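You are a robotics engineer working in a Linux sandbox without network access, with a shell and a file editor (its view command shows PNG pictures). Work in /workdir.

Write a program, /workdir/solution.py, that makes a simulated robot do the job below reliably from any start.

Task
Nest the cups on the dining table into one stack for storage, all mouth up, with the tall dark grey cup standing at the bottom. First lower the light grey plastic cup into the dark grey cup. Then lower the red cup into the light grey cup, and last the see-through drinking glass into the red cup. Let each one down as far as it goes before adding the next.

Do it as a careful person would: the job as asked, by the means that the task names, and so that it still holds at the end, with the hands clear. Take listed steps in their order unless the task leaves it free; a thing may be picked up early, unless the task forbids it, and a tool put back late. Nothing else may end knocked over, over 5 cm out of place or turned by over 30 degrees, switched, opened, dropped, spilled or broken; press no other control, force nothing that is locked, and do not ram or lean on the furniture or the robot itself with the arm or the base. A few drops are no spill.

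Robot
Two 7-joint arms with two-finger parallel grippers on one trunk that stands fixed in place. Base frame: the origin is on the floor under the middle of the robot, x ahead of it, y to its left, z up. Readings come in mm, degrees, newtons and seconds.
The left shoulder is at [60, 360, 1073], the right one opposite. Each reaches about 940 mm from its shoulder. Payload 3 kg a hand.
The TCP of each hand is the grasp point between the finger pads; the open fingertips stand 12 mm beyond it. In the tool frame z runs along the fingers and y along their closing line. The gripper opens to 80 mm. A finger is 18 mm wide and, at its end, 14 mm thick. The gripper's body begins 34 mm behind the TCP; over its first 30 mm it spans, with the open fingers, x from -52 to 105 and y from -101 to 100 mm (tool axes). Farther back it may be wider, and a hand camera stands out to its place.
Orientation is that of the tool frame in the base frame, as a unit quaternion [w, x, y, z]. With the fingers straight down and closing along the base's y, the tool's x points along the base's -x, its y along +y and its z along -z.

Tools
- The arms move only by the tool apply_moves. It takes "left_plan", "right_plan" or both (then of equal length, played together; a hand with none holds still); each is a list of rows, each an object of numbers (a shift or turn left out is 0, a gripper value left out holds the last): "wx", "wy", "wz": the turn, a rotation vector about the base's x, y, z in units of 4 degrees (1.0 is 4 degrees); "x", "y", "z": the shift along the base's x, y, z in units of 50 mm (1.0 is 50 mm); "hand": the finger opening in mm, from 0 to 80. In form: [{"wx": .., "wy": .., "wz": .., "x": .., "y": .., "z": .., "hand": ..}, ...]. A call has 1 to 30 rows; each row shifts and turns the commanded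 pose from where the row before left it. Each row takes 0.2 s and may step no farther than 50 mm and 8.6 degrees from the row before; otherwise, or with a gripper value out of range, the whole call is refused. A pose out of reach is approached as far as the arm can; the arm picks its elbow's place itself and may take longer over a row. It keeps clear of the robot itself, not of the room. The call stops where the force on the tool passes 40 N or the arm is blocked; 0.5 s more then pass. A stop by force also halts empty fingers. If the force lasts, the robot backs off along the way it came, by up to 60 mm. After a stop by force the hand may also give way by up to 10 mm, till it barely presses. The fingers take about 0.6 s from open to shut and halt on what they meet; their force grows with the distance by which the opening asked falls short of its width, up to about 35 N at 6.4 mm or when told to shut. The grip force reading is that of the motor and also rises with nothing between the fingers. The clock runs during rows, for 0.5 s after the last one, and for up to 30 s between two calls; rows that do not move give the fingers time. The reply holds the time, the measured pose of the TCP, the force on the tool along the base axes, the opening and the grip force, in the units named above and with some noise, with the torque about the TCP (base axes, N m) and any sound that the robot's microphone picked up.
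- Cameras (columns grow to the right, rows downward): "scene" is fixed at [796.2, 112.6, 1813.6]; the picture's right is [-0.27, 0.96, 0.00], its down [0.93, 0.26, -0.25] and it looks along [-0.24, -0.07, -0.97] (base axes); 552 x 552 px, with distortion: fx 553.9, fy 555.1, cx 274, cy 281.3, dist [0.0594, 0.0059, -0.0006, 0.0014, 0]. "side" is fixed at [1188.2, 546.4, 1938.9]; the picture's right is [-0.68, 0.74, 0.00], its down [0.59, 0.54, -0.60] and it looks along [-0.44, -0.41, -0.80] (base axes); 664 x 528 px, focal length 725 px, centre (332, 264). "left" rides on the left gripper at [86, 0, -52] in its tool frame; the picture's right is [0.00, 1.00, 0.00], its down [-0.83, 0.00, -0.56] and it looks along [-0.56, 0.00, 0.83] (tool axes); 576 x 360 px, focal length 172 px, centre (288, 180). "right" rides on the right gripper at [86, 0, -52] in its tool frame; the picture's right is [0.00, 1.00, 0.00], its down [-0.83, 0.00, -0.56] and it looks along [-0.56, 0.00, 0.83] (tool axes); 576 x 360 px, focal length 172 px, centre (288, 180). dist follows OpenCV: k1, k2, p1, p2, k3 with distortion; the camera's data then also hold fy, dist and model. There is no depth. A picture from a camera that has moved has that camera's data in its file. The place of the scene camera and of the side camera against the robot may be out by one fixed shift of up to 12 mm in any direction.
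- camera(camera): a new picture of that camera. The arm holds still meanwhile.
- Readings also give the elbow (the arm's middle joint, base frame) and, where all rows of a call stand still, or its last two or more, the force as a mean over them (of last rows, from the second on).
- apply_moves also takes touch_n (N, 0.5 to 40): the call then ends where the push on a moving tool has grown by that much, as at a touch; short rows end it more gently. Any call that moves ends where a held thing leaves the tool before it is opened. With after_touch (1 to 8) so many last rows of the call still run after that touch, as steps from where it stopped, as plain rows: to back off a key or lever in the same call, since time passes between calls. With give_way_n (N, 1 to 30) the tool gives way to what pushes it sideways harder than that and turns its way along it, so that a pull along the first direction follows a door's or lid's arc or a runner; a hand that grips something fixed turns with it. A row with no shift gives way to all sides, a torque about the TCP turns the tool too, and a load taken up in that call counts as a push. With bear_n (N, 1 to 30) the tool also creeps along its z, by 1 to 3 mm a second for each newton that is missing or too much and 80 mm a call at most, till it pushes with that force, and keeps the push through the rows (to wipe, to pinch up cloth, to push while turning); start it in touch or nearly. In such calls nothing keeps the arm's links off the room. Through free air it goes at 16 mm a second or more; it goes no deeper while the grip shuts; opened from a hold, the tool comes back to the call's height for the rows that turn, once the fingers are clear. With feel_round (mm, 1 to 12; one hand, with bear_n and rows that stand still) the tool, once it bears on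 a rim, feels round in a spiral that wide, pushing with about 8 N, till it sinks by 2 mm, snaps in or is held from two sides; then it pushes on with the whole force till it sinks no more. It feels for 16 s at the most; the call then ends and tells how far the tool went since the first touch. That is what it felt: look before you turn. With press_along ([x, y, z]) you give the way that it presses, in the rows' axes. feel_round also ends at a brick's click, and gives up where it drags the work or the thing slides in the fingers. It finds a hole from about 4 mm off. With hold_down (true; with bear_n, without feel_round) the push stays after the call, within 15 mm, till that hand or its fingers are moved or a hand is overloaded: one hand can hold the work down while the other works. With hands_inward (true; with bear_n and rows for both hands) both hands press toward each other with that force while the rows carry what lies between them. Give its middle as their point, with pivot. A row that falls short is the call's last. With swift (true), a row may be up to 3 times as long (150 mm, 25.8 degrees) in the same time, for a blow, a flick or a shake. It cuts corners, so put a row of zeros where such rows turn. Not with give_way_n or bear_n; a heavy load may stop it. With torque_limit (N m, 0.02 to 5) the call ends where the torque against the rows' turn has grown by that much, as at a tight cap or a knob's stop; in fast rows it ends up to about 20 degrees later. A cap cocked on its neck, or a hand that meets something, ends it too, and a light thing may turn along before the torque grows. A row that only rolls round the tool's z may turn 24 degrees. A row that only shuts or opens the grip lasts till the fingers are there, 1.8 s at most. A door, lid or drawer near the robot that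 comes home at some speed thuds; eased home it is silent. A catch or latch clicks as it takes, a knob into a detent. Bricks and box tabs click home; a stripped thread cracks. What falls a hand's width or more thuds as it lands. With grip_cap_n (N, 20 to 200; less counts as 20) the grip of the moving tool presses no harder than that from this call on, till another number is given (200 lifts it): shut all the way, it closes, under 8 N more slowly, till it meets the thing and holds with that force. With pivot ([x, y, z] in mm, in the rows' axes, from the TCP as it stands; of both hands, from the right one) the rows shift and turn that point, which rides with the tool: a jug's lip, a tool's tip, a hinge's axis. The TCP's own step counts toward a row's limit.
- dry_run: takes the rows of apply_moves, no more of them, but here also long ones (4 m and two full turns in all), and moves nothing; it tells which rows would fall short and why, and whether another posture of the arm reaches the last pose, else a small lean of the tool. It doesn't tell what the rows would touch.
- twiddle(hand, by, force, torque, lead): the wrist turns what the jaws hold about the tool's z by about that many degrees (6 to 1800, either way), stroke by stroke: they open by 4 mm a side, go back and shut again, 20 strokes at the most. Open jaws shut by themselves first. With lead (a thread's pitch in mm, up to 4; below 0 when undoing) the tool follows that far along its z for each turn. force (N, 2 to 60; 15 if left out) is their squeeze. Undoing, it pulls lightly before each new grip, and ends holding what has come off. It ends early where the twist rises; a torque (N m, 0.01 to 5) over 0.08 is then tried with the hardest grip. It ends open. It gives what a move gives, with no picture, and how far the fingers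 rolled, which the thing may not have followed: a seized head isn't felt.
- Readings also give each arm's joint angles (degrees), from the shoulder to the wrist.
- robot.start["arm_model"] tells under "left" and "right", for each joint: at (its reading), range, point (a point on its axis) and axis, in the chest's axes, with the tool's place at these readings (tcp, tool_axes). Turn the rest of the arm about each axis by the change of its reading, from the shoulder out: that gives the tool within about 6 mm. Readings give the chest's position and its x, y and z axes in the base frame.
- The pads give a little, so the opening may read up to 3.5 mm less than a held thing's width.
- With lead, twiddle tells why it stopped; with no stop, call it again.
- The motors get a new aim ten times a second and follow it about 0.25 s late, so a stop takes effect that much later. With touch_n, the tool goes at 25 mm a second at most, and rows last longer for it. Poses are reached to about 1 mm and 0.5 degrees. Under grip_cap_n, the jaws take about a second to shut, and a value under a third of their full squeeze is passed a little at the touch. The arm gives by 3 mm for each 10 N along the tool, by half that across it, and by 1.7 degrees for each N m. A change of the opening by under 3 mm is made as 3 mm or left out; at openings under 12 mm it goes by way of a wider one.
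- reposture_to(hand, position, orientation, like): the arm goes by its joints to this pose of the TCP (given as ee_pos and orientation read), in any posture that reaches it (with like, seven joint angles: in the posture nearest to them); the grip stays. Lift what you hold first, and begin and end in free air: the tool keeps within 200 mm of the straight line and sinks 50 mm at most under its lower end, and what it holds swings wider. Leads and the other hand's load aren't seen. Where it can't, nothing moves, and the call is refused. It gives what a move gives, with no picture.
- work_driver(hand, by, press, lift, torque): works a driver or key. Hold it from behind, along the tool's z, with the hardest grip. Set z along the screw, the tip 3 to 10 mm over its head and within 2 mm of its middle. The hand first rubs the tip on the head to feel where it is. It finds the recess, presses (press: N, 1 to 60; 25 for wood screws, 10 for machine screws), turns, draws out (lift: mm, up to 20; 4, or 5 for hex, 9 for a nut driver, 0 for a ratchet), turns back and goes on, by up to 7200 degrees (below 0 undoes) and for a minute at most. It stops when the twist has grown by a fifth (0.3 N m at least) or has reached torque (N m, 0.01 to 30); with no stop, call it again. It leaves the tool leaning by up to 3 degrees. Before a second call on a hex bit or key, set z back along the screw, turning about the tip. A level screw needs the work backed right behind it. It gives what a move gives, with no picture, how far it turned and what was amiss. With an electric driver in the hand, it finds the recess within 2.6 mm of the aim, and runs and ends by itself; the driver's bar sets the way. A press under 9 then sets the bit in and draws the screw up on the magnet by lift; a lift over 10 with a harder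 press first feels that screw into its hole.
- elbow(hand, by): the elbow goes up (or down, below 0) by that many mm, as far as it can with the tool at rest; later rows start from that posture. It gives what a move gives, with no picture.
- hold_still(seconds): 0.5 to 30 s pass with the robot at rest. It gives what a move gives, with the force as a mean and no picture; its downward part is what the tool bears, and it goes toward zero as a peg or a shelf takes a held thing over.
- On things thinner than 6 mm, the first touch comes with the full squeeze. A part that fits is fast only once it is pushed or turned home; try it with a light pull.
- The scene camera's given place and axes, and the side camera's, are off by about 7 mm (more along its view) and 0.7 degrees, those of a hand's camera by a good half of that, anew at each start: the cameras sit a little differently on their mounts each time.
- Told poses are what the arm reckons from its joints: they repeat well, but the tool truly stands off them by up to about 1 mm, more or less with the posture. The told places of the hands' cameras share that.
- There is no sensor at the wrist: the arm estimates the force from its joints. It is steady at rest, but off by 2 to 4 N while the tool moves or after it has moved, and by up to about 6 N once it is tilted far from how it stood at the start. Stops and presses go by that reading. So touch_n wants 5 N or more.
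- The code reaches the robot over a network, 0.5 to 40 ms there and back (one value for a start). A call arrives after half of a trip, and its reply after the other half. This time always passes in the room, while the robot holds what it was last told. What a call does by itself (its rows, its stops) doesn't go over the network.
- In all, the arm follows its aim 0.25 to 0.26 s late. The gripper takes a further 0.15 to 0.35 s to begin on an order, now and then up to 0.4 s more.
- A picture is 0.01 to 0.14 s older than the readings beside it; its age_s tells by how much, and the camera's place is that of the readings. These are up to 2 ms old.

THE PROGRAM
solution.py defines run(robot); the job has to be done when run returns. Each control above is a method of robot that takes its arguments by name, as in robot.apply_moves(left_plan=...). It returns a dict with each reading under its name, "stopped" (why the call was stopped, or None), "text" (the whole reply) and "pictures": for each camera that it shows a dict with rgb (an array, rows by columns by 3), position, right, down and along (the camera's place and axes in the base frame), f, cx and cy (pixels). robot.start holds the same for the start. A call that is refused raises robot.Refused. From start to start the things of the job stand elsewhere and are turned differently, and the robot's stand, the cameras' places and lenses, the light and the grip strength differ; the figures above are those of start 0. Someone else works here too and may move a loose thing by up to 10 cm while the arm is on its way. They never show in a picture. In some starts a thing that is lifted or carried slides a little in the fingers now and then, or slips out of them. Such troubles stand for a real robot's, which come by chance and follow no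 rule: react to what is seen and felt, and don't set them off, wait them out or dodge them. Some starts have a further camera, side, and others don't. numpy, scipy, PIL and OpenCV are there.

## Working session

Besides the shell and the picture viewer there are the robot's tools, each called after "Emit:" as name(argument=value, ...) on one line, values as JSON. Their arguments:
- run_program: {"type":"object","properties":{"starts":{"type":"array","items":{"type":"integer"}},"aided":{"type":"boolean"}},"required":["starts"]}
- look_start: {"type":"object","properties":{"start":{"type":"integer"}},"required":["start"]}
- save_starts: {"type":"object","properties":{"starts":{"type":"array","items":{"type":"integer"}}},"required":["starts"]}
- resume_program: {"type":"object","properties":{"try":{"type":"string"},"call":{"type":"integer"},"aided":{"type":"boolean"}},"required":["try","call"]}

Start 0 reads:
time_s: 0.0
left_ee_pos: [610.7, 302.5, 1141.2]
left_orientation: [0.0, 0.0, 1.0, 0.0]
left_ft_force: [0.0, 0.0, 0.0]
left_ft_torque: [0.0, 0.0, 0.0]
left_opening: 79.9
left_gripper_force: 0.1
left_joint angles: [1.5, -1.3, 4.4, 109.6, 0.1, 71.7, 5.9]
left_elbow: [135.0, 352.1, 1391.1]
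right_ee_pos: [639.2, -161.7, 1155.2]
right_orientation: [0.0, 0.0, 1.0, 0.0]
right_ft_force: [0.0, 0.0, 0.0]
right_ft_torque: [0.0, 0.0, 0.0]
right_opening: 79.9
right_gripper_force: 0.1
right_joint angles: [14.5, 9.1, 4.8, 94.4, -0.8, 76.5, 19.5]
right_elbow: [184.9, -320.1, 1371.9]
chest position: [0.0, -0.0, 1073.0]
chest axes: [[1.0, 0.0, 0.0], [0.0, 1.0, 0.0], [0.0, 0.0, 1.0]]
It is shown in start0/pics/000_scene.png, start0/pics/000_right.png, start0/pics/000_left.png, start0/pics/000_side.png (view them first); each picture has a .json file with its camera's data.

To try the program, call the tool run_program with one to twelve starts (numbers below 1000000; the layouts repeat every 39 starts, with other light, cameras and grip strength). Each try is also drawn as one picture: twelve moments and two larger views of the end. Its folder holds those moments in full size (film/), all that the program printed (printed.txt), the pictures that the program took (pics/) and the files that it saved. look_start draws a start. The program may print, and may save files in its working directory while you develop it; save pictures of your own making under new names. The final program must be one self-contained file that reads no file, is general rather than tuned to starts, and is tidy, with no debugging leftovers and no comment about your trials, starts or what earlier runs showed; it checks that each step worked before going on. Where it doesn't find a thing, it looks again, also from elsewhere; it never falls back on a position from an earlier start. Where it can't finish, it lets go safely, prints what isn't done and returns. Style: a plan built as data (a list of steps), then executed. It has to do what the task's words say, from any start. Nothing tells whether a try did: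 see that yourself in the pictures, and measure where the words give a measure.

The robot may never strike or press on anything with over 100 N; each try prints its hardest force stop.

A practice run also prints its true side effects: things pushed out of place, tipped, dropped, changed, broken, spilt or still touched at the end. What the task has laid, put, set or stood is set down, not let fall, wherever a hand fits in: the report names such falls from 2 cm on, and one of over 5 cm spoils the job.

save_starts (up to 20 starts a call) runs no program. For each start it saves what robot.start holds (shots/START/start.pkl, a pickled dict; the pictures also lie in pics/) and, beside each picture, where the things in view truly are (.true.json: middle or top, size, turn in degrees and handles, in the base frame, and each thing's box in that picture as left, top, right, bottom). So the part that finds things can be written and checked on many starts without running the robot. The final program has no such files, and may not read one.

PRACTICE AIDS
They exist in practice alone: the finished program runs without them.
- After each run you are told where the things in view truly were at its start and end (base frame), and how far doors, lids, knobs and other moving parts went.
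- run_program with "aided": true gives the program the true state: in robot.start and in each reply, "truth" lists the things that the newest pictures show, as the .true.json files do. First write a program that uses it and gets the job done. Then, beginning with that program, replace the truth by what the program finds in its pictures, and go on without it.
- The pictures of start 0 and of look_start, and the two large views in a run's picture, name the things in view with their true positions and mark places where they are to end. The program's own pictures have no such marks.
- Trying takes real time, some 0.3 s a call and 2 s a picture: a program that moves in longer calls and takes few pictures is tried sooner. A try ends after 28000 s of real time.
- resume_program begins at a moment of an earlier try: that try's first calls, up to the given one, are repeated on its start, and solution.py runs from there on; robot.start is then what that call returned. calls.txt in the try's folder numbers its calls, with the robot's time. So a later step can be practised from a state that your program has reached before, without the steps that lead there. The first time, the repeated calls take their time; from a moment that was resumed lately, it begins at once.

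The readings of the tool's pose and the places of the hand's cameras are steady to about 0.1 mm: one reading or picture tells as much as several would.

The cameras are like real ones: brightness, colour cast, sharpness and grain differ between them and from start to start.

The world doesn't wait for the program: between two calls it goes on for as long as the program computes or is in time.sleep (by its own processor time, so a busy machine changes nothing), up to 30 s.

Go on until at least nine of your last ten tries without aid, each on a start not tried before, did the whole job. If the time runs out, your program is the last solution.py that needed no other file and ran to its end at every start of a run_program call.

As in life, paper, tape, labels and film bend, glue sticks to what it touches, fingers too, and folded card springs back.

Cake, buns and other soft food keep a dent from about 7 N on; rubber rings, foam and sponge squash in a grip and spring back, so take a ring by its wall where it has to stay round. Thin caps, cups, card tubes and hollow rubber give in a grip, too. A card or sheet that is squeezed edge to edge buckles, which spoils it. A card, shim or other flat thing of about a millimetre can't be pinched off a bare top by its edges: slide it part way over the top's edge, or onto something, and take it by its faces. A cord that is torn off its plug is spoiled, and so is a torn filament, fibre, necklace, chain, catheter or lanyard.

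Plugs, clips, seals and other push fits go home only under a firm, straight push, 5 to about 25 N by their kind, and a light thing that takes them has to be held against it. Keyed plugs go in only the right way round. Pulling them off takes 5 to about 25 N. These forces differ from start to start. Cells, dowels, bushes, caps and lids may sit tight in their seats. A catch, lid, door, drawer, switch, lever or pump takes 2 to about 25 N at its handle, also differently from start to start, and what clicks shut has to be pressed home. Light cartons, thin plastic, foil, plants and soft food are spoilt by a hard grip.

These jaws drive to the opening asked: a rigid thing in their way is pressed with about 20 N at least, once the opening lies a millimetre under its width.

```bash
cd /workdir; ls -laR . | head -50; for f in start0/pics/*.json; do echo $f; cat $f; echo; done; nproc; free -g; python3 -c "import numpy, scipy, cv2, PIL; print(numpy.__version__, scipy.__version__, cv2.__version__, PIL.__version__)"; pip list 2>/dev/null
```

```text
.:
total 16
drwxr-xr-x  4 agent agent 4096 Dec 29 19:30 .
drwxr-xr-x 22 root  root  4096 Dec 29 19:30 ..
drwxr-xr-x  2 agent agent 4096 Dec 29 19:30 pics
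drwxr-xr-x  3 agent agent 4096 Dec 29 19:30 start0

./pics:
total 8
drwxr-xr-x 2 agent agent 4096 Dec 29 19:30 .
drwxr-xr-x 4 agent agent 4096 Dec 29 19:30 ..

./start0:
total 12
drwxr-xr-x 3 agent agent 4096 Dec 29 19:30 .
drwxr-xr-x 4 agent agent 4096 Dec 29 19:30 ..
drwxr-xr-x 2 agent agent 4096 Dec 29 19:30 pics

./start0/pics:
total 1612
drwxr-xr-x 2 agent agent   4096 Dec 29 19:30 .
drwxr-xr-x 3 agent agent   4096 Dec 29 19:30 ..
-rw-r--r-- 1 agent agent    194 Jan  1  1970 000_left.json
-rw-r--r-- 1 agent agent 345854 Jan  1  1970 000_left.png
-rw-r--r-- 1 agent agent    195 Jan  1  1970 000_right.json
-rw-r--r-- 1 agent agent 319701 Jan  1  1970 000_right.png
-rw-r--r-- 1 agent agent    273 Jan  1  1970 000_scene.json
-rw-r--r-- 1 agent agent 415188 Jan  1  1970 000_scene.png
-rw-r--r-- 1 agent agent    194 Jan  1  1970 000_side.json
-rw-r--r-- 1 agent agent 534294 Jan  1  1970 000_side.png
start0/pics/000_left.json
{"position": [524.7, 303.0, 1193.0], "right": [-0.0009, 1.0, -0.002], "down": [0.8274, 0.0019, 0.5616], "along": [0.5616, -0.0012, -0.8274], "f": 172.2, "cx": 288.0, "cy": 180.0, "age_s": 0.132}
start0/pics/000_right.json
{"position": [552.7, -161.9, 1208.8], "right": [-0.0002, 1.0, -0.0019], "down": [0.8274, 0.0012, 0.5616], "along": [0.5616, -0.0015, -0.8274], "f": 172.2, "cx": 288.0, "cy": 180.0, "age_s": 0.12}
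start0/pics/000_scene.json
{"position": [796.2, 112.6, 1813.6], "right": [-0.272, 0.9623, 0.0], "down": [0.9311, 0.2631, -0.2528], "along": [-0.2432, -0.0687, -0.9675], "f": 553.9, "cx": 274.0, "cy": 281.3, "fy": 555.1, "dist": [0.0594, 0.0059, -0.0006, 0.0014, 0], "model": "radial", "age_s": 0.132}
start0/pics/000_side.json
{"position": [1188.2, 546.4, 1938.9], "right": [-0.678, 0.7351, 0.0], "down": [0.5889, 0.5431, -0.5985], "along": [-0.44, -0.4058, -0.8011], "f": 725.3, "cx": 332.0, "cy": 264.0, "age_s": 0.135}
2
               total        used        free      shared  buff/cache   available
Mem:               3           0           3           0           0           3
Swap:              0           0           0
2.3.5 1.16.1 4.12.0 12.3.0
```

View /workdir/start0/pics/000_scene.png

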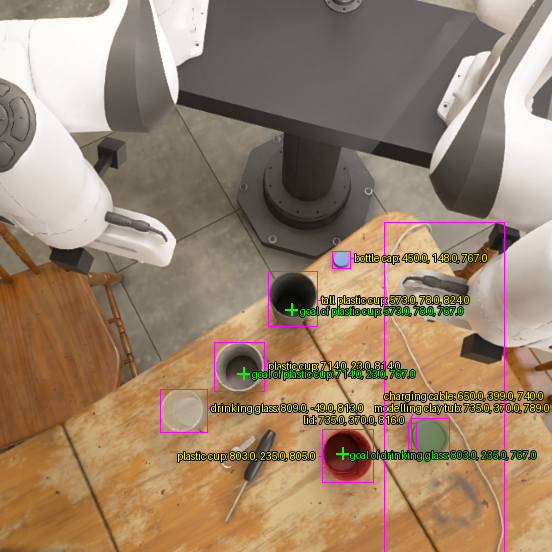

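View /workdir/start0/pics/000_right.png

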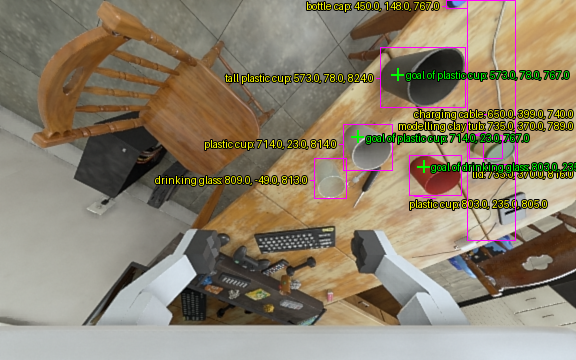

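View /workdir/start0/pics/000_left.png

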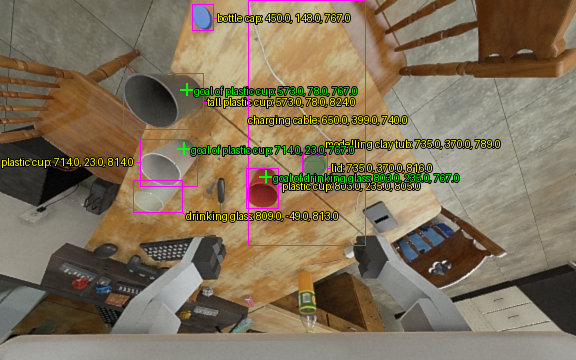

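View /workdir/start0/pics/000_side.png

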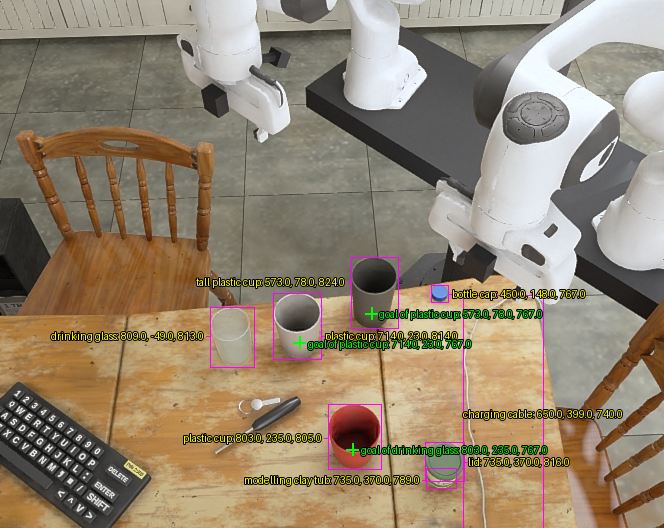

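Emit:
save_starts(starts=[0,1,2,3,4,5,6,7,8,9,10,11,12,13,14,15,16,17,18,19])

```text
shots/0: start.pkl, pics/000_scene.true.json, pics/000_right.true.json, pics/000_left.true.json, pics/000_side.true.json
shots/1: start.pkl, pics/000_scene.true.json, pics/000_right.true.json, pics/000_left.true.json, pics/000_side.true.json
shots/2: start.pkl, pics/000_scene.true.json, pics/000_right.true.json, pics/000_left.true.json, pics/000_side.true.json
shots/3: start.pkl, pics/000_scene.true.json, pics/000_right.true.json, pics/000_left.true.json, pics/000_side.true.json
shots/4: start.pkl, pics/000_scene.true.json, pics/000_right.true.json, pics/000_left.true.json, pics/000_side.true.json
shots/5: start.pkl, pics/000_scene.true.json, pics/000_right.true.json, pics/000_left.true.json, pics/000_side.true.json
shots/6: start.pkl, pics/000_scene.true.json, pics/000_right.true.json, pics/000_left.true.json, pics/000_side.true.json
shots/7: start.pkl, pics/000_scene.true.json, pics/000_right.true.json, pics/000_left.true.json, pics/000_side.true.json
shots/8: start.pkl, pics/000_scene.true.json, pics/000_right.true.json, pics/000_left.true.json, pics/000_side.true.json
shots/9: start.pkl, pics/000_scene.true.json, pics/000_right.true.json, pics/000_left.true.json, pics/000_side.true.json
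shots/10: start.pkl, pics/000_scene.true.json, pics/000_right.true.json, pics/000_left.true.json, pics/000_side.true.json
shots/11: start.pkl, pics/000_scene.true.json, pics/000_right.true.json, pics/000_left.true.json, pics/000_side.true.json
shots/12: start.pkl, pics/000_scene.true.json, pics/000_right.true.json, pics/000_left.true.json, pics/000_side.true.json
shots/13: start.pkl, pics/000_scene.true.json, pics/000_right.true.json, pics/000_left.true.json, pics/000_side.true.json
shots/14: start.pkl, pics/000_scene.true.json, pics/000_right.true.json, pics/000_left.true.json, pics/000_side.true.json
shots/15: start.pkl, pics/000_scene.true.json, pics/000_right.true.json, pics/000_left.true.json, pics/000_side.true.json
shots/16: start.pkl, pics/000_scene.true.json, pics/000_right.true.json, pics/000_left.true.json, pics/000_side.true.json
shots/17: start.pkl, pics/000_scene.true.json, pics/000_right.true.json, pics/000_left.true.json, pics/000_side.true.json
shots/18: start.pkl, pics/000_scene.true.json, pics/000_right.true.json, pics/000_left.true.json, pics/000_side.true.json
shots/19: start.pkl, pics/000_scene.true.json, pics/000_right.true.json, pics/000_left.true.json, pics/000_side.true.json
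```

```bash
cd /workdir; ls -R shots/0 shots/1; cat shots/0/pics/000_scene.true.json; echo; python3 -c "
import pickle
d=pickle.load(open('shots/0/start.pkl','rb'))
for k,v in d.items():
    if k=='pictures':
        for c,p in v.items(): print(c,{a:(b.shape if hasattr(b,'shape') else b) for a,b in p.items()})
    else: print(k,v)
"
```

```text
shots/0:
pics
start.pkl

shots/0/pics:
000_left.json
000_left.png
000_left.true.json
000_right.json
000_right.png
000_right.true.json
000_scene.json
000_scene.png
000_scene.true.json
000_side.json
000_side.png
000_side.true.json

shots/1:
pics
start.pkl

shots/1/pics:
000_left.json
000_left.png
000_left.true.json
000_right.json
000_right.png
000_right.true.json
000_scene.json
000_scene.png
000_scene.true.json
000_side.json
000_side.png
000_side.true.json
{"time_s": 0.0, "things": [{"name": "plastic cup", "centre": [714.0, 23.0, 814.0], "size": [84.0, 80.0, 108.0], "yaw": -61.0, "tilt": 0, "foot_top_z": [760.0, 868.0], "box": [214, 342, 264, 391]}, {"name": "tall plastic cup", "centre": [573.0, 78.0, 824.0], "size": [84.0, 80.0, 128.0], "yaw": 160.0, "tilt": 0, "foot_top_z": [760.0, 888.0], "box": [268, 271, 317, 326]}, {"name": "plastic cup", "centre": [803.0, 235.0, 805.0], "size": [84.0, 80.0, 90.0], "yaw": -17.0, "tilt": 0, "foot_top_z": [760.0, 850.0], "box": [322, 429, 373, 482]}, {"name": "drinking glass", "centre": [809.0, -49.0, 813.0], "size": [70.0, 68.0, 105.0], "yaw": 107.0, "tilt": 0, "foot_top_z": [760.0, 865.0], "box": [160, 389, 207, 432]}, {"name": "lid", "centre": [735.0, 370.0, 816.0], "size": [64.0, 64.0, 10.0], "yaw": 135.0, "tilt": 0, "foot_top_z": [811.0, 821.0], "box": [411, 418, 449, 457]}, {"name": "modelling clay tub", "centre": [735.0, 370.0, 789.0], "size": [56.0, 56.0, 57.0], "yaw": 135.0, "tilt": 0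, "foot_top_z": [760.0, 817.0], "box": [408, 423, 416, 449]}, {"name": "charging cable", "centre": [650.0, 399.0, 740.0], "corners": [[374.0, 252.0, 767.0], [1131.0, 579.0, 777.0], [1131.0, 579.0, 777.0], [324.0, 317.0, 691.0]], "top_z": 777.0, "box": [384, 222, 504, 565]}, {"name": "bottle cap", "centre": [450.0, 148.0, 767.0], "size": [33.0, 32.0, 14.0], "yaw": 135.0, "tilt": 0, "foot_top_z": [760.0, 774.0], "box": [332, 251, 350, 268]}]}
stopped None
text time_s: 0.0
left_ee_pos: [610.7, 302.5, 1141.2]
left_orientation: [0.0, 0.0, 1.0, 0.0]
left_ft_force: [0.0, 0.0, 0.0]
left_ft_torque: [0.0, 0.0, 0.0]
left_opening: 79.9
left_gripper_force: 0.1
left_joint angles: [1.5, -1.3, 4.4, 109.6, 0.1, 71.7, 5.9]
left_elbow: [135.0, 352.1, 1391.1]
right_ee_pos: [639.2, -161.7, 1155.2]
right_orientation: [0.0, 0.0, 1.0, 0.0]
right_ft_force: [0.0, 0.0, 0.0]
right_ft_torque: [0.0, 0.0, 0.0]
right_opening: 79.9
right_gripper_force: 0.1
right_joint angles: [14.5, 9.1, 4.8, 94.4, -0.8, 76.5, 19.5]
right_elbow: [184.9, -320.1, 1371.9]
chest position: [0.0, -0.0, 1073.0]
chest axes: [[1.0, 0.0, 0.0], [0.0, 1.0, 0.0], [0.0, 0.0, 1.0]]
time_s 0.0
left_ee_pos [610.7, 302.5, 1141.2]
left_orientation [0.0, 0.0, 1.0, 0.0]
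left_ft_force [0.0, 0.0, 0.0]
left_ft_torque [0.0, 0.0, 0.0]
left_opening 79.9
left_gripper_force 0.1
left_joint angles [1.5, -1.3, 4.4, 109.6, 0.1, 71.7, 5.9]
left_elbow [135.0, 352.1, 1391.1]
right_ee_pos [639.2, -161.7, 1155.2]
right_orientation [0.0, 0.0, 1.0, 0.0]
right_ft_force [0.0, 0.0, 0.0]
right_ft_torque [0.0, 0.0, 0.0]
right_opening 79.9
right_gripper_force 0.1
right_joint angles [14.5, 9.1, 4.8, 94.4, -0.8, 76.5, 19.5]
right_elbow [184.9, -320.1, 1371.9]
chest position [0.0, -0.0, 1073.0]
chest axes [[1.0, 0.0, 0.0], [0.0, 1.0, 0.0], [0.0, 0.0, 1.0]]
scene {'position': (3,), 'right': (3,), 'down': (3,), 'along': (3,), 'f': 553.9, 'cx': 274.0, 'cy': 281.3, 'fy': 555.1, 'dist': (5,), 'model': 'radial', 'age_s': 0.132, 'rgb': (552, 552, 3)}
right {'position': (3,), 'right': (3,), 'down': (3,), 'along': (3,), 'f': 172.2, 'cx': 288.0, 'cy': 180.0, 'age_s': 0.12, 'rgb': (360, 576, 3)}
left {'position': (3,), 'right': (3,), 'down': (3,), 'along': (3,), 'f': 172.2, 'cx': 288.0, 'cy': 180.0, 'age_s': 0.132, 'rgb': (360, 576, 3)}
side {'position': (3,), 'right': (3,), 'down': (3,), 'along': (3,), 'f': 725.3, 'cx': 332.0, 'cy': 264.0, 'age_s': 0.135, 'rgb': (528, 664, 3)}
arm_model {'left': {'at': [1.46, -1.3, 4.44, 109.63, 0.15, 71.67, 5.87], 'range': [[-164.0, 164.0], [-99.0, 99.0], [-164.0, 164.0], [6.0, 174.0], [-164.0, 164.0], [-33.0, 179.0], [-209.0, 119.0]], 'point': [[60.0, 360.0, 0.0], [60.0, 360.0, 0.0], [52.9, 360.2, 315.9], [134.9, 351.7, 317.8], [523.3, 311.6, 275.3], [523.3, 311.6, 275.3], [610.8, 302.6, 168.3]], 'axis': [[0.0, 0.0, -1.0], [0.0254, 0.9997, 0.0], [0.0226, -0.0006, -0.9997], [0.1028, 0.9947, 0.0018], [-0.9443, 0.097, 0.3146], [0.102, 0.9948, -0.0007], [0.0001, 0.0007, 1.0]], 'slides': [False, False, False, False, False, False, False], 'tcp':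 [610.8, 302.5, 68.3], 'tool_axes': [[-1.0, -0.0003, 0.0001], [-0.0003, 1.0, -0.0007], [-0.0001, -0.0007, -1.0]]}, 'right': {'at': [14.52, 9.13, 4.79, 94.41, -0.81, 76.48, 19.46], 'range': [[-164.0, 164.0], [-99.0, 99.0], [-164.0, 164.0], [6.0, 174.0], [-164.0, 164.0], [-33.0, 179.0], [-209.0, 119.0]], 'point': [[60.0, -360.0, 0.0], [60.0, -360.0, 0.0], [108.6, -347.4, 312.0], [185.4, -320.4, 298.9], [556.1, -190.8, 289.4], [556.1, -190.8, 289.4], [639.1, -161.6, 182.4]], 'axis': [[0.0, 0.0, 1.0], [-0.2507, 0.9681, 0.0], [0.1537, 0.0398, 0.9873], [-0.3296, 0.944, 0.0133], [0.9169, 0.3235, -0.2337], [-0.3328, 0.943, -0.0004], [0.0002, -0.0004, -1.0]], 'slides': [False, False, False, False, False, False, False], 'tcp': [639.1, -161.6, 82.4], 'tool_axes': [[-1.0, 0.0004, -0.0002], [0.0004, 1.0, -0.0004], [0.0002, -0.0004, -1.0]]}}
```

Emit:
save_starts(starts=[20,21,22,23,24,25,26,27,28,29,30,31,32,33,34,35,36,37,38,39])

```text
shots/20: start.pkl, pics/000_scene.true.json, pics/000_right.true.json, pics/000_left.true.json, pics/000_side.true.json
shots/21: start.pkl, pics/000_scene.true.json, pics/000_right.true.json, pics/000_left.true.json, pics/000_side.true.json
shots/22: start.pkl, pics/000_scene.true.json, pics/000_right.true.json, pics/000_left.true.json, pics/000_side.true.json
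shots/23: start.pkl, pics/000_scene.true.json, pics/000_right.true.json, pics/000_left.true.json
shots/24: start.pkl, pics/000_scene.true.json, pics/000_right.true.json, pics/000_left.true.json, pics/000_side.true.json
shots/25: start.pkl, pics/000_scene.true.json, pics/000_right.true.json, pics/000_left.true.json, pics/000_side.true.json
shots/26: start.pkl, pics/000_scene.true.json, pics/000_right.true.json, pics/000_left.true.json, pics/000_side.true.json
shots/27: start.pkl, pics/000_scene.true.json, pics/000_right.true.json, pics/000_left.true.json, pics/000_side.true.json
shots/28: start.pkl, pics/000_scene.true.json, pics/000_right.true.json, pics/000_left.true.json, pics/000_side.true.json
shots/29: start.pkl, pics/000_scene.true.json, pics/000_right.true.json, pics/000_left.true.json, pics/000_side.true.json
shots/30: start.pkl, pics/000_scene.true.json, pics/000_right.true.json, pics/000_left.true.json, pics/000_side.true.json
shots/31: start.pkl, pics/000_scene.true.json, pics/000_right.true.json, pics/000_left.true.json, pics/000_side.true.json
shots/32: start.pkl, pics/000_scene.true.json, pics/000_right.true.json, pics/000_left.true.json, pics/000_side.true.json
shots/33: start.pkl, pics/000_scene.true.json, pics/000_right.true.json, pics/000_left.true.json, pics/000_side.true.json
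shots/34: start.pkl, pics/000_scene.true.json, pics/000_right.true.json, pics/000_left.true.json, pics/000_side.true.json
shots/35: start.pkl, pics/000_scene.true.json, pics/000_right.true.json, pics/000_left.true.json, pics/000_side.true.json
shots/36: start.pkl, pics/000_scene.true.json, pics/000_right.true.json, pics/000_left.true.json
shots/37: start.pkl, pics/000_scene.true.json, pics/000_right.true.json, pics/000_left.true.json, pics/000_side.true.json
shots/38: start.pkl, pics/000_scene.true.json, pics/000_right.true.json, pics/000_left.true.json
shots/39: start.pkl, pics/000_scene.true.json, pics/000_right.true.json, pics/000_left.true.json, pics/000_side.true.json
```

```bash
cd /workdir; cat > summ.py <<'E'
import pickle, json, glob, os
for s in sorted(int(x) for x in os.listdir('shots')):
    d=pickle.load(open(f'shots/{s}/start.pkl','rb'))
    th={}
    for f in glob.glob(f'shots/{s}/pics/*.true.json'):
        for t in json.load(open(f))['things']:
            th[(t['name'],tuple(t['centre']))]=t
    print('---',s,list(d['pictures']),d['left_ee_pos'],d['right_ee_pos'],d['chest position'], d['pictures']['scene']['position'])
    oth=[]
    for (n,c),t in th.items():
        if 'cup' in n or 'glass' in n: print('   ',n,c,t.get('size'),t.get('tilt'),t.get('foot_top_z'))
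        else: oth.append(f"{n}{t.get('foot_top_z',t.get('top_z'))}")
    print('      ',oth)
E
python3 summ.py
```

```text
--- 0 ['scene', 'right', 'left', 'side'] [610.7, 302.5, 1141.2] [639.2, -161.7, 1155.2] [0.0, -0.0, 1073.0] [ 796.2  112.6 1813.6]
    plastic cup (714.0, 23.0, 814.0) [84.0, 80.0, 108.0] 0 [760.0, 868.0]
    tall plastic cup (573.0, 78.0, 824.0) [84.0, 80.0, 128.0] 0 [760.0, 888.0]
    plastic cup (803.0, 235.0, 805.0) [84.0, 80.0, 90.0] 0 [760.0, 850.0]
    drinking glass (809.0, -49.0, 813.0) [70.0, 68.0, 105.0] 0 [760.0, 865.0]
       ['lid[811.0, 821.0]', 'modelling clay tub[760.0, 817.0]', 'charging cable777.0', 'bottle cap[760.0, 774.0]']
--- 1 ['scene', 'right', 'left', 'side'] [572.8, 277.3, 1129.3] [581.4, -126.2, 1195.1] [0.1, -0.0, 1073.1] [ 953.4   32.8 1740.6]
    plastic cup (725.0, 35.0, 814.0) [84.0, 80.0, 108.0] 0 [760.0, 868.0]
    tall plastic cup (582.0, 88.0, 824.0) [84.0, 80.0, 128.0] 0 [760.0, 888.0]
    plastic cup (748.0, 182.0, 805.0) [84.0, 80.0, 90.0] 0 [760.0, 850.0]
    drinking glass (835.0, -49.0, 813.0) [70.0, 68.0, 105.0] 0 [760.0, 865.0]
       ['lid[811.0, 821.0]', 'modelling clay tub[760.0, 817.0]', 'bottle cap[760.0, 774.0]', 'charging cable777.0']
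--- 2 ['scene', 'right', 'left', 'side'] [591.6, 340.4, 1164.3] [563.8, -103.6, 1136.3] [-0.1, -0.0, 1073.0] [ 777.8  103.1 1840.8]
    plastic cup (709.0, 79.0, 814.0) [84.0, 80.0, 108.0] 0 [760.0, 868.0]
    tall plastic cup (592.0, 126.0, 824.0) [84.0, 80.0, 128.0] 0 [760.0, 888.0]
    plastic cup (803.0, 216.0, 805.0) [84.0, 80.0, 90.0] 0 [760.0, 850.0]
    drinking glass (899.0, -113.0, 813.0) [70.0, 68.0, 105.0] 0 [760.0, 865.0]
       ['lid[811.0, 821.0]', 'modelling clay tub[760.0, 817.0]', 'bottle cap[760.0, 774.0]', 'charging cable777.0']
--- 3 ['scene', 'right', 'left', 'side'] [476.2, 301.6, 1158.6] [658.4, -110.0, 1106.5] [-0.1, -0.1, 1073.1] [ 604.4  328.2 1771.1]
    plastic cup (654.0, 67.0, 814.0) [84.0, 80.0, 108.0] 0 [760.0, 868.0]
    tall plastic cup (515.0, 132.0, 824.0) [84.0, 80.0, 128.0] 0 [760.0, 888.0]
    plastic cup (711.0, 221.0, 805.0) [84.0, 80.0, 90.0] 0 [760.0, 850.0]
    drinking glass (778.0, -31.0, 813.0) [70.0, 68.0, 105.0] 0 [760.0, 865.0]
       ['bottle cap[760.0, 774.0]', 'lid[811.0, 821.0]', 'door key[759.0, 765.0]', 'screwdriver[756.0, 786.0]', 'modelling clay tub[760.0, 817.0]']
--- 4 ['scene', 'right', 'left', 'side'] [548.5, 364.7, 1175.7] [531.0, -26.7, 1200.9] [-0.1, -0.0, 1073.2] [ 408.   183.2 1786.2]
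    plastic cup (637.0, 122.0, 814.0) [84.0, 80.0, 108.0] 0 [760.0, 868.0]
    tall plastic cup (486.0, 161.0, 824.0) [84.0, 80.0, 128.0] 0 [760.0, 888.0]
    plastic cup (680.0, 274.0, 805.0) [84.0, 80.0, 90.0] 0 [760.0, 850.0]
    drinking glass (724.0, 7.0, 813.0) [70.0, 68.0, 105.0] 0 [760.0, 865.0]
       ['lid[811.0, 821.0]', 'modelling clay tub[760.0, 817.0]', 'charging cable777.0']
--- 5 ['scene', 'right', 'left', 'side'] [573.3, 367.7, 1208.1] [508.5, -121.4, 1152.1] [0.2, -0.1, 1072.9] [ 481.4  118.2 1830.3]
    plastic cup (668.0, 66.0, 814.0) [84.0, 80.0, 108.0] 0 [760.0, 868.0]
    tall plastic cup (529.0, 115.0, 824.0) [84.0, 80.0, 128.0] 0 [760.0, 888.0]
    plastic cup (682.0, 238.0, 805.0) [84.0, 80.0, 90.0] 0 [760.0, 850.0]
    drinking glass (851.0, -170.0, 813.0) [70.0, 68.0, 105.0] 0 [760.0, 865.0]
       ['lid[811.0, 821.0]', 'modelling clay tub[760.0, 817.0]']
--- 6 ['scene', 'right', 'left', 'side'] [525.2, 372.9, 1104.7] [594.2, -128.5, 1108.8] [0.1, -0.1, 1073.3] [ 371.2   88.2 1747.4]
    plastic cup (700.0, 133.0, 814.0) [84.0, 80.0, 108.0] 0 [760.0, 868.0]
    tall plastic cup (550.0, 197.0, 824.0) [84.0, 80.0, 128.0] 0 [760.0, 888.0]
    plastic cup (709.0, 313.0, 805.0) [84.0, 80.0, 90.0] 0 [760.0, 850.0]
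    drinking glass (738.0, -9.0, 813.0) [70.0, 68.0, 105.0] 0 [760.0, 865.0]
       ['lid[811.0, 821.0]', 'bottle cap[760.0, 774.0]', 'modelling clay tub[760.0, 817.0]', 'charging cable777.0']
--- 7 ['scene', 'right', 'left', 'side'] [463.5, 358.2, 1181.3] [508.5, -137.7, 1153.3] [0.0, 0.0, 1072.9] [ 511.5  -73.3 1789.6]
    plastic cup (704.0, 82.0, 814.0) [84.0, 80.0, 108.0] 0 [760.0, 868.0]
    tall plastic cup (533.0, 143.0, 824.0) [84.0, 80.0, 128.0] 0 [760.0, 888.0]
    plastic cup (742.0, 310.0, 805.0) [84.0, 80.0, 90.0] 0 [760.0, 850.0]
    drinking glass (803.0, -74.0, 813.0) [70.0, 68.0, 105.0] 0 [760.0, 865.0]
       ['lid[811.0, 821.0]']
--- 8 ['scene', 'right', 'left', 'side'] [572.2, 343.0, 1183.3] [665.0, -144.0, 1121.0] [-0.1, 0.1, 1073.0] [ 927.   221.3 1771.8]
    plastic cup (754.0, 33.0, 814.0) [84.0, 80.0, 108.0] 0 [760.0, 868.0]
    tall plastic cup (548.0, 87.0, 824.0) [84.0, 80.0, 128.0] 0 [760.0, 888.0]
    plastic cup (771.0, 233.0, 805.0) [84.0, 80.0, 90.0] 0 [760.0, 850.0]
    drinking glass (791.0, -114.0, 813.0) [70.0, 68.0, 105.0] 0 [760.0, 865.0]
       ['lid[811.0, 821.0]', 'modelling clay tub[760.0, 817.0]']
--- 9 ['scene', 'right', 'left', 'side'] [554.9, 420.4, 1107.8] [585.8, -165.3, 1114.3] [0.0, 0.1, 1073.0] [ 381.1  270.7 1801. ]
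    plastic cup (567.0, 52.0, 814.0) [84.0, 80.0, 108.0] 0 [760.0, 868.0]
    tall plastic cup (465.0, 119.0, 824.0) [84.0, 80.0, 128.0] 0 [760.0, 888.0]
    plastic cup (688.0, 281.0, 805.0) [84.0, 80.0, 90.0] 0 [760.0, 850.0]
    drinking glass (747.0, -124.0, 813.0) [70.0, 68.0, 105.0] 0 [760.0, 865.0]
       ['lid[811.0, 821.0]', 'modelling clay tub[760.0, 817.0]', 'charging cable777.0']
--- 10 ['scene', 'right', 'left', 'side'] [472.8, 318.5, 1165.9] [505.6, -167.4, 1113.1] [-0.0, -0.1, 1073.0] [ 579.9   33.  1808.8]
    plastic cup (664.0, 45.0, 814.0) [84.0, 80.0, 108.0] 0 [760.0, 868.0]
    tall plastic cup (536.0, 109.0, 824.0) [84.0, 80.0, 128.0] 0 [760.0, 888.0]
    plastic cup (747.0, 238.0, 805.0) [84.0, 80.0, 90.0] 0 [760.0, 850.0]
    drinking glass (820.0, -69.0, 813.0) [70.0, 68.0, 105.0] 0 [760.0, 865.0]
       ['bottle cap[760.0, 774.0]', 'lid[811.0, 821.0]']
--- 11 ['scene', 'right', 'left', 'side'] [438.3, 383.0, 1136.2] [534.9, -109.1, 1176.5] [0.1, -0.1, 1073.0] [ 745.5  201.4 1773.6]
    plastic cup (684.0, 105.0, 814.0) [84.0, 80.0, 108.0] 0 [760.0, 868.0]
    tall plastic cup (557.0, 161.0, 824.0) [84.0, 80.0, 128.0] 0 [760.0, 888.0]
    plastic cup (764.0, 306.0, 805.0) [84.0, 80.0, 90.0] 0 [760.0, 850.0]
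    drinking glass (809.0, 18.0, 813.0) [70.0, 68.0, 105.0] 0 [760.0, 865.0]
       ['bottle cap[760.0, 774.0]', 'lid[811.0, 821.0]']
--- 12 ['scene', 'right', 'left', 'side'] [529.5, 330.8, 1171.2] [582.5, -104.9, 1136.5] [0.0, -0.1, 1073.0] [ 355.4   97.4 1774.1]
    plastic cup (600.0, 71.0, 814.0) [84.0, 80.0, 108.0] 0 [760.0, 868.0]
    tall plastic cup (486.0, 161.0, 824.0) [84.0, 80.0, 128.0] 0 [760.0, 888.0]
    plastic cup (676.0, 218.0, 805.0) [84.0, 80.0, 90.0] 0 [760.0, 850.0]
    drinking glass (775.0, 16.0, 813.0) [70.0, 68.0, 105.0] 0 [760.0, 865.0]
       ['lid[811.0, 821.0]', 'modelling clay tub[760.0, 817.0]', 'bottle cap[760.0, 774.0]']
--- 13 ['scene', 'right', 'left', 'side'] [491.2, 287.9, 1204.5] [650.6, -144.2, 1157.8] [0.2, -0.1, 1072.9] [ 826.5  245.8 1756.9]
    plastic cup (721.0, 105.0, 814.0) [84.0, 80.0, 108.0] 0 [760.0, 868.0]
    tall plastic cup (551.0, 149.0, 824.0) [84.0, 80.0, 128.0] 0 [760.0, 888.0]
    plastic cup (735.0, 260.0, 805.0) [84.0, 80.0, 90.0] 0 [760.0, 850.0]
    drinking glass (768.0, -3.0, 813.0) [70.0, 68.0, 105.0] 0 [760.0, 865.0]
       ['bottle cap[760.0, 774.0]']
--- 14 ['scene', 'right', 'left', 'side'] [509.8, 396.9, 1183.3] [530.8, -129.8, 1205.4] [-0.1, -0.1, 1073.3] [ 286.3   49.2 1768.4]
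    plastic cup (617.0, 57.0, 814.0) [84.0, 80.0, 108.0] 0 [760.0, 868.0]
    tall plastic cup (451.0, 126.0, 824.0) [84.0, 80.0, 128.0] 0 [760.0, 888.0]
    plastic cup (636.0, 240.0, 805.0) [84.0, 80.0, 90.0] 0 [760.0, 850.0]
    drinking glass (698.0, -36.0, 813.0) [70.0, 68.0, 105.0] 0 [760.0, 865.0]
       ['lid[811.0, 821.0]', 'modelling clay tub[760.0, 817.0]', 'charging cable777.0']
--- 15 ['scene', 'right', 'left', 'side'] [545.5, 402.7, 1178.8] [640.6, -150.8, 1108.6] [-0.1, -0.1, 1073.0] [ 434.3  106.3 1758.4]
    plastic cup (683.0, 117.0, 814.0) [84.0, 80.0, 108.0] 0 [760.0, 868.0]
    tall plastic cup (573.0, 180.0, 824.0) [84.0, 80.0, 128.0] 0 [760.0, 888.0]
    plastic cup (752.0, 315.0, 805.0) [84.0, 80.0, 90.0] 0 [760.0, 850.0]
    drinking glass (785.0, 40.0, 813.0) [70.0, 68.0, 105.0] 0 [760.0, 865.0]
       ['lid[811.0, 821.0]', 'modelling clay tub[760.0, 817.0]']
--- 16 ['scene', 'right', 'left', 'side'] [563.3, 410.0, 1122.9] [544.2, -135.2, 1148.7] [0.0, 0.0, 1073.1] [ 926.    90.2 1837.8]
    plastic cup (643.0, 33.0, 814.0) [84.0, 80.0, 108.0] 0 [760.0, 868.0]
    tall plastic cup (521.0, 126.0, 824.0) [84.0, 80.0, 128.0] 0 [760.0, 888.0]
    plastic cup (737.0, 308.0, 805.0) [84.0, 80.0, 90.0] 0 [760.0, 850.0]
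    drinking glass (864.0, -160.0, 813.0) [70.0, 68.0, 105.0] 0 [760.0, 865.0]
       ['lid[811.0, 821.0]', 'modelling clay tub[760.0, 817.0]', 'charging cable777.0', 'bottle cap[760.0, 774.0]']
--- 17 ['scene', 'right', 'left', 'side'] [473.3, 291.1, 1203.3] [554.8, -155.0, 1202.8] [-0.1, -0.1, 1072.9] [ 683.5  -63.2 1875.4]
    plastic cup (593.0, 45.0, 814.0) [84.0, 80.0, 108.0] 0 [760.0, 868.0]
    tall plastic cup (451.0, 126.0, 824.0) [84.0, 80.0, 128.0] 0 [760.0, 888.0]
    plastic cup (612.0, 264.0, 805.0) [84.0, 80.0, 90.0] 0 [760.0, 850.0]
    drinking glass (815.0, -216.0, 813.0) [70.0, 68.0, 105.0] 0 [760.0, 865.0]
       ['lid[811.0, 821.0]']
--- 18 ['scene', 'right', 'left', 'side'] [467.6, 319.3, 1141.7] [410.2, -31.0, 1098.9] [-0.2, -0.1, 1073.0] [ 373.    80.7 1814.1]
    plastic cup (643.0, 129.0, 814.0) [84.0, 80.0, 108.0] 0 [760.0, 868.0]
    tall plastic cup (521.0, 197.0, 824.0) [84.0, 80.0, 128.0] 0 [760.0, 888.0]
    plastic cup (677.0, 330.0, 805.0) [84.0, 80.0, 90.0] 0 [760.0, 850.0]
    drinking glass (894.0, -115.0, 813.0) [70.0, 68.0, 105.0] 0 [760.0, 865.0]
       ['bottle cap[760.0, 774.0]', 'lid[811.0, 821.0]']
--- 19 ['scene', 'right', 'left', 'side'] [515.0, 356.1, 1139.1] [534.7, -155.4, 1102.0] [-0.1, -0.0, 1073.0] [ 858.9  125.9 1765.2]
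    plastic cup (701.0, 29.0, 814.0) [84.0, 80.0, 108.0] 0 [760.0, 868.0]
    tall plastic cup (557.0, 91.0, 824.0) [84.0, 80.0, 128.0] 0 [760.0, 888.0]
    plastic cup (728.0, 224.0, 805.0) [84.0, 80.0, 90.0] 0 [760.0, 850.0]
    drinking glass (820.0, -78.0, 813.0) [70.0, 68.0, 105.0] 0 [760.0, 865.0]
       ['lid[811.0, 821.0]', 'modelling clay tub[760.0, 817.0]', 'charging cable777.0', 'bottle cap[760.0, 774.0]']
--- 20 ['scene', 'right', 'left', 'side'] [528.0, 361.0, 1207.3] [546.0, -170.4, 1170.6] [0.0, 0.1, 1073.0] [ 416.4   43.1 1782.6]
    plastic cup (646.0, 66.0, 814.0) [84.0, 80.0, 108.0] 0 [760.0, 868.0]
    tall plastic cup (521.0, 126.0, 824.0) [84.0, 80.0, 128.0] 0 [760.0, 888.0]
    plastic cup (691.0, 251.0, 805.0) [84.0, 80.0, 90.0] 0 [760.0, 850.0]
    drinking glass (745.0, -76.0, 813.0) [70.0, 68.0, 105.0] 0 [760.0, 865.0]
       ['lid[811.0, 821.0]']
--- 21 ['scene', 'right', 'left', 'side'] [334.3, -34.7, 1134.3] [385.7, -552.8, 1173.8] [0.0, 0.1, 1073.1] [ 680.8 -331.5 1738.2]
    plastic cup (494.0, -442.0, 814.0) [84.0, 80.0, 108.0] 0 [760.0, 868.0]
    tall plastic cup (456.0, -319.0, 824.0) [84.0, 80.0, 128.0] 0 [760.0, 888.0]
    plastic cup (610.0, -361.0, 805.0) [84.0, 80.0, 90.0] 0 [760.0, 850.0]
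    drinking glass (493.0, -542.0, 813.0) [70.0, 68.0, 105.0] 0 [760.0, 865.0]
       ['bottle cap[760.0, 774.0]']
--- 22 ['scene', 'right', 'left', 'side'] [526.1, 359.9, 1164.6] [473.6, -104.0, 1206.4] [-0.2, -0.0, 1073.0] [ 819.    87.6 1757.2]
    plastic cup (726.0, 141.0, 814.0) [84.0, 80.0, 108.0] 0 [760.0, 868.0]
    tall plastic cup (605.0, 226.0, 824.0) [84.0, 80.0, 128.0] 0 [760.0, 888.0]
    plastic cup (774.0, 250.0, 805.0) [84.0, 80.0, 90.0] 0 [760.0, 850.0]
    drinking glass (844.0, -43.0, 813.0) [70.0, 68.0, 105.0] 0 [760.0, 865.0]
       ['lid[811.0, 821.0]', 'bottle cap[760.0, 774.0]', 'modelling clay tub[760.0, 817.0]']
--- 23 ['scene', 'right', 'left'] [412.0, 378.6, 1127.3] [525.9, -128.7, 1168.9] [-0.1, -0.1, 1073.0] [ 430.2  178.9 1775. ]
    plastic cup (596.0, 103.0, 814.0) [84.0, 80.0, 108.0] 0 [760.0, 868.0]
    tall plastic cup (486.0, 161.0, 824.0) [84.0, 80.0, 128.0] 0 [760.0, 888.0]
    plastic cup (689.0, 252.0, 805.0) [84.0, 80.0, 90.0] 0 [760.0, 850.0]
    drinking glass (741.0, 21.0, 813.0) [70.0, 68.0, 105.0] 0 [760.0, 865.0]
       ['bottle cap[760.0, 774.0]', 'lid[811.0, 821.0]', 'modelling clay tub[760.0, 817.0]', 'charging cable777.0']
--- 24 ['scene', 'right', 'left', 'side'] [401.0, 323.1, 1130.9] [556.6, -29.9, 1103.6] [0.2, 0.1, 1073.0] [ 779.5   35.1 1893.7]
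    plastic cup (649.0, 123.0, 814.0) [84.0, 80.0, 108.0] 0 [760.0, 868.0]
    tall plastic cup (486.0, 161.0, 824.0) [84.0, 80.0, 128.0] 0 [760.0, 888.0]
    plastic cup (697.0, 330.0, 805.0) [84.0, 80.0, 90.0] 0 [760.0, 850.0]
    drinking glass (919.0, -175.0, 813.0) [70.0, 68.0, 105.0] 0 [760.0, 865.0]
       ['bottle cap[760.0, 774.0]', 'lid[811.0, 821.0]', 'door key[759.0, 765.0]', 'screwdriver[756.0, 786.0]']
--- 25 ['scene', 'right', 'left', 'side'] [473.6, 265.9, 1160.6] [667.3, -120.6, 1167.0] [0.0, -0.0, 1073.0] [ 714.7  239.4 1809.8]
    plastic cup (626.0, 65.0, 814.0) [84.0, 80.0, 108.0] 0 [760.0, 868.0]
    tall plastic cup (521.0, 126.0, 824.0) [84.0, 80.0, 128.0] 0 [760.0, 888.0]
    plastic cup (699.0, 228.0, 805.0) [84.0, 80.0, 90.0] 0 [760.0, 850.0]
    drinking glass (813.0, -137.0, 813.0) [70.0, 68.0, 105.0] 0 [760.0, 865.0]
       ['bottle cap[760.0, 774.0]', 'lid[811.0, 821.0]']
--- 26 ['scene', 'right', 'left', 'side'] [477.6, -85.5, 1203.6] [445.5, -525.0, 1206.8] [0.0, -0.1, 1072.9] [ 716.8 -153.8 1773.6]
    plastic cup (447.0, -351.0, 814.0) [84.0, 80.0, 108.0] 0 [760.0, 868.0]
    tall plastic cup (408.0, -229.0, 824.0) [84.0, 80.0, 128.0] 0 [760.0, 888.0]
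    plastic cup (657.0, -295.0, 805.0) [84.0, 80.0, 90.0] 0 [760.0, 850.0]
    drinking glass (480.0, -574.0, 813.0) [70.0, 68.0, 105.0] 0 [760.0, 865.0]
       ['bottle cap[760.0, 774.0]']
--- 27 ['scene', 'right', 'left', 'side'] [511.9, 286.0, 1121.7] [656.6, -204.4, 1115.0] [0.0, -0.2, 1073.0] [ 529.9  106.4 1842.4]
    plastic cup (642.0, 65.0, 814.0) [84.0, 80.0, 108.0] 0 [760.0, 868.0]
    tall plastic cup (515.0, 118.0, 824.0) [84.0, 80.0, 128.0] 0 [760.0, 888.0]
    plastic cup (759.0, 252.0, 805.0) [84.0, 80.0, 90.0] 0 [760.0, 850.0]
    drinking glass (808.0, -99.0, 813.0) [70.0, 68.0, 105.0] 0 [760.0, 865.0]
       ['lid[811.0, 821.0]', 'bottle cap[760.0, 774.0]', 'modelling clay tub[760.0, 817.0]', 'charging cable777.0']
--- 28 ['scene', 'right', 'left', 'side'] [543.3, 242.0, 1162.3] [570.3, -312.7, 1178.9] [-0.1, -0.1, 1073.0] [ 814.1  -17.8 1784.3]
    plastic cup (693.0, -85.0, 814.0) [84.0, 80.0, 108.0] 0 [760.0, 868.0]
    tall plastic cup (581.0, -19.0, 824.0) [84.0, 80.0, 128.0] 0 [760.0, 888.0]
    plastic cup (785.0, 129.0, 805.0) [84.0, 80.0, 90.0] 0 [760.0, 850.0]
    drinking glass (803.0, -189.0, 813.0) [70.0, 68.0, 105.0] 0 [760.0, 865.0]
       ['lid[811.0, 821.0]', 'modelling clay tub[760.0, 817.0]', 'bottle cap[760.0, 774.0]', 'charging cable777.0']
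--- 29 ['scene', 'right', 'left', 'side'] [500.8, 413.1, 1169.1] [568.2, -113.4, 1153.9] [0.0, -0.1, 1073.0] [ 686.5  137.3 1820.7]
    plastic cup (701.0, 130.0, 814.0) [84.0, 80.0, 108.0] 0 [760.0, 868.0]
    tall plastic cup (521.0, 197.0, 824.0) [84.0, 80.0, 128.0] 0 [760.0, 888.0]
    plastic cup (689.0, 329.0, 805.0) [84.0, 80.0, 90.0] 0 [760.0, 850.0]
    drinking glass (824.0, -39.0, 813.0) [70.0, 68.0, 105.0] 0 [760.0, 865.0]
       ['lid[811.0, 821.0]', 'modelling clay tub[760.0, 817.0]', 'bottle cap[760.0, 774.0]']
--- 30 ['scene', 'right', 'left', 'side'] [449.2, 284.8, 1109.2] [527.1, -136.7, 1119.3] [0.2, 0.1, 1073.1] [ 886.    17.3 1742.1]
    plastic cup (651.0, 49.0, 814.0) [84.0, 80.0, 108.0] 0 [760.0, 868.0]
    tall plastic cup (520.0, 153.0, 824.0) [84.0, 80.0, 128.0] 0 [760.0, 888.0]
    plastic cup (674.0, 243.0, 805.0) [84.0, 80.0, 90.0] 0 [760.0, 850.0]
    drinking glass (728.0, -103.0, 813.0) [70.0, 68.0, 105.0] 0 [760.0, 865.0]
       ['lid[811.0, 821.0]', 'bottle cap[760.0, 774.0]', 'modelling clay tub[760.0, 817.0]', 'charging cable777.0']
--- 31 ['scene', 'right', 'left', 'side'] [438.9, 283.8, 1153.9] [504.2, -104.2, 1149.8] [-0.2, -0.1, 1073.1] [ 690.2   64.3 1769.9]
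    plastic cup (743.0, 71.0, 814.0) [84.0, 80.0, 108.0] 0 [760.0, 868.0]
    tall plastic cup (592.0, 126.0, 824.0) [84.0, 80.0, 128.0] 0 [760.0, 888.0]
    plastic cup (776.0, 223.0, 805.0) [84.0, 80.0, 90.0] 0 [760.0, 850.0]
    drinking glass (847.0, -3.0, 813.0) [70.0, 68.0, 105.0] 0 [760.0, 865.0]
       ['bottle cap[760.0, 774.0]']
--- 32 ['scene', 'right', 'left', 'side'] [461.2, 438.2, 1143.5] [606.8, -29.8, 1133.2] [0.0, -0.1, 1072.9] [ 892.7  187.1 1755.7]
    plastic cup (634.0, 105.0, 814.0) [84.0, 80.0, 108.0] 0 [760.0, 868.0]
    tall plastic cup (477.0, 158.0, 824.0) [84.0, 80.0, 128.0] 0 [760.0, 888.0]
    plastic cup (689.0, 315.0, 805.0) [84.0, 80.0, 90.0] 0 [760.0, 850.0]
    drinking glass (783.0, -28.0, 813.0) [70.0, 68.0, 105.0] 0 [760.0, 865.0]
       ['lid[811.0, 821.0]', 'modelling clay tub[760.0, 817.0]', 'charging cable777.0', 'door key[759.0, 765.0]', 'bottle cap[760.0, 774.0]', 'screwdriver[756.0, 786.0]']
--- 33 ['scene', 'right', 'left', 'side'] [413.9, 357.2, 1149.4] [564.5, -103.4, 1167.3] [-0.1, -0.1, 1073.1] [ 722.5  -25.  1788.6]
    plastic cup (646.0, 94.0, 814.0) [84.0, 80.0, 108.0] 0 [760.0, 868.0]
    tall plastic cup (521.0, 197.0, 824.0) [84.0, 80.0, 128.0] 0 [760.0, 888.0]
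    plastic cup (745.0, 332.0, 805.0) [84.0, 80.0, 90.0] 0 [760.0, 850.0]
    drinking glass (763.0, -30.0, 813.0) [70.0, 68.0, 105.0] 0 [760.0, 865.0]
       ['bottle cap[760.0, 774.0]']
--- 34 ['scene', 'right', 'left', 'side'] [570.0, 377.2, 1152.2] [663.2, -185.7, 1156.9] [-0.0, -0.1, 1073.0] [ 550.2  161.6 1853.1]
    plastic cup (627.0, 118.0, 814.0) [84.0, 80.0, 108.0] 0 [760.0, 868.0]
    tall plastic cup (521.0, 197.0, 824.0) [84.0, 80.0, 128.0] 0 [760.0, 888.0]
    plastic cup (704.0, 247.0, 805.0) [84.0, 80.0, 90.0] 0 [760.0, 850.0]
    drinking glass (889.0, -136.0, 813.0) [70.0, 68.0, 105.0] 0 [760.0, 865.0]
       ['lid[811.0, 821.0]', 'modelling clay tub[760.0, 817.0]', 'bottle cap[760.0, 774.0]', 'charging cable777.0']
--- 35 ['scene', 'right', 'left', 'side'] [459.6, 338.2, 1184.0] [518.0, -106.2, 1196.3] [-0.2, 0.1, 1073.2] [ 800.  -202.6 1832.9]
    plastic cup (708.0, 21.0, 814.0) [84.0, 80.0, 108.0] 0 [760.0, 868.0]
    tall plastic cup (521.0, 126.0, 824.0) [84.0, 80.0, 128.0] 0 [760.0, 888.0]
    plastic cup (740.0, 282.0, 805.0) [84.0, 80.0, 90.0] 0 [760.0, 850.0]
    drinking glass (907.0, -167.0, 813.0) [70.0, 68.0, 105.0] 0 [760.0, 865.0]
       ['lid[811.0, 821.0]', 'bottle cap[760.0, 774.0]']
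--- 36 ['scene', 'right', 'left'] [564.2, 342.9, 1156.6] [631.4, -76.2, 1126.4] [0.1, 0.1, 1073.1] [ 814.8   38.5 1865.6]
    plastic cup (628.0, 45.0, 814.0) [84.0, 80.0, 108.0] 0 [760.0, 868.0]
    tall plastic cup (465.0, 180.0, 824.0) [84.0, 80.0, 128.0] 0 [760.0, 888.0]
    plastic cup (700.0, 276.0, 805.0) [84.0, 80.0, 90.0] 0 [760.0, 850.0]
    drinking glass (824.0, -139.0, 813.0) [70.0, 68.0, 105.0] 0 [760.0, 865.0]
       ['lid[811.0, 821.0]', 'modelling clay tub[760.0, 817.0]', 'charging cable777.0', 'door key[759.0, 765.0]', 'bottle cap[760.0, 774.0]']
--- 37 ['scene', 'right', 'left', 'side'] [486.1, 301.3, 1188.8] [617.3, -166.4, 1143.7] [0.1, 0.1, 1073.0] [ 848.2  241.  1808.5]
    plastic cup (708.0, 5.0, 814.0) [84.0, 80.0, 108.0] 0 [760.0, 868.0]
    tall plastic cup (573.0, 74.0, 824.0) [84.0, 80.0, 128.0] 0 [760.0, 888.0]
    plastic cup (780.0, 238.0, 805.0) [84.0, 80.0, 90.0] 0 [760.0, 850.0]
    drinking glass (884.0, -182.0, 813.0) [70.0, 68.0, 105.0] 0 [760.0, 865.0]
       ['bottle cap[760.0, 774.0]']
--- 38 ['scene', 'right', 'left'] [434.3, 321.9, 1184.4] [556.3, -121.3, 1176.1] [-0.0, -0.0, 1073.2] [ 724.1  133.3 1799.7]
    plastic cup (738.0, 46.0, 814.0) [84.0, 80.0, 108.0] 0 [760.0, 868.0]
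    tall plastic cup (557.0, 91.0, 824.0) [84.0, 80.0, 128.0] 0 [760.0, 888.0]
    plastic cup (777.0, 284.0, 805.0) [84.0, 80.0, 90.0] 0 [760.0, 850.0]
    drinking glass (801.0, -70.0, 813.0) [70.0, 68.0, 105.0] 0 [760.0, 865.0]
       ['bottle cap[760.0, 774.0]']
--- 39 ['scene', 'right', 'left', 'side'] [548.4, 287.4, 1165.6] [656.3, -120.0, 1126.4] [-0.1, 0.1, 1073.0] [ 711.3   -9.4 1814.9]
    plastic cup (714.0, 23.0, 814.0) [84.0, 80.0, 108.0] 0 [760.0, 868.0]
    tall plastic cup (573.0, 78.0, 824.0) [84.0, 80.0, 128.0] 0 [760.0, 888.0]
    plastic cup (803.0, 235.0, 805.0) [84.0, 80.0, 90.0] 0 [760.0, 850.0]
    drinking glass (809.0, -50.0, 813.0) [70.0, 68.0, 105.0] 0 [760.0, 865.0]
       ['lid[811.0, 821.0]', 'bottle cap[760.0, 774.0]', 'modelling clay tub[760.0, 817.0]']
```

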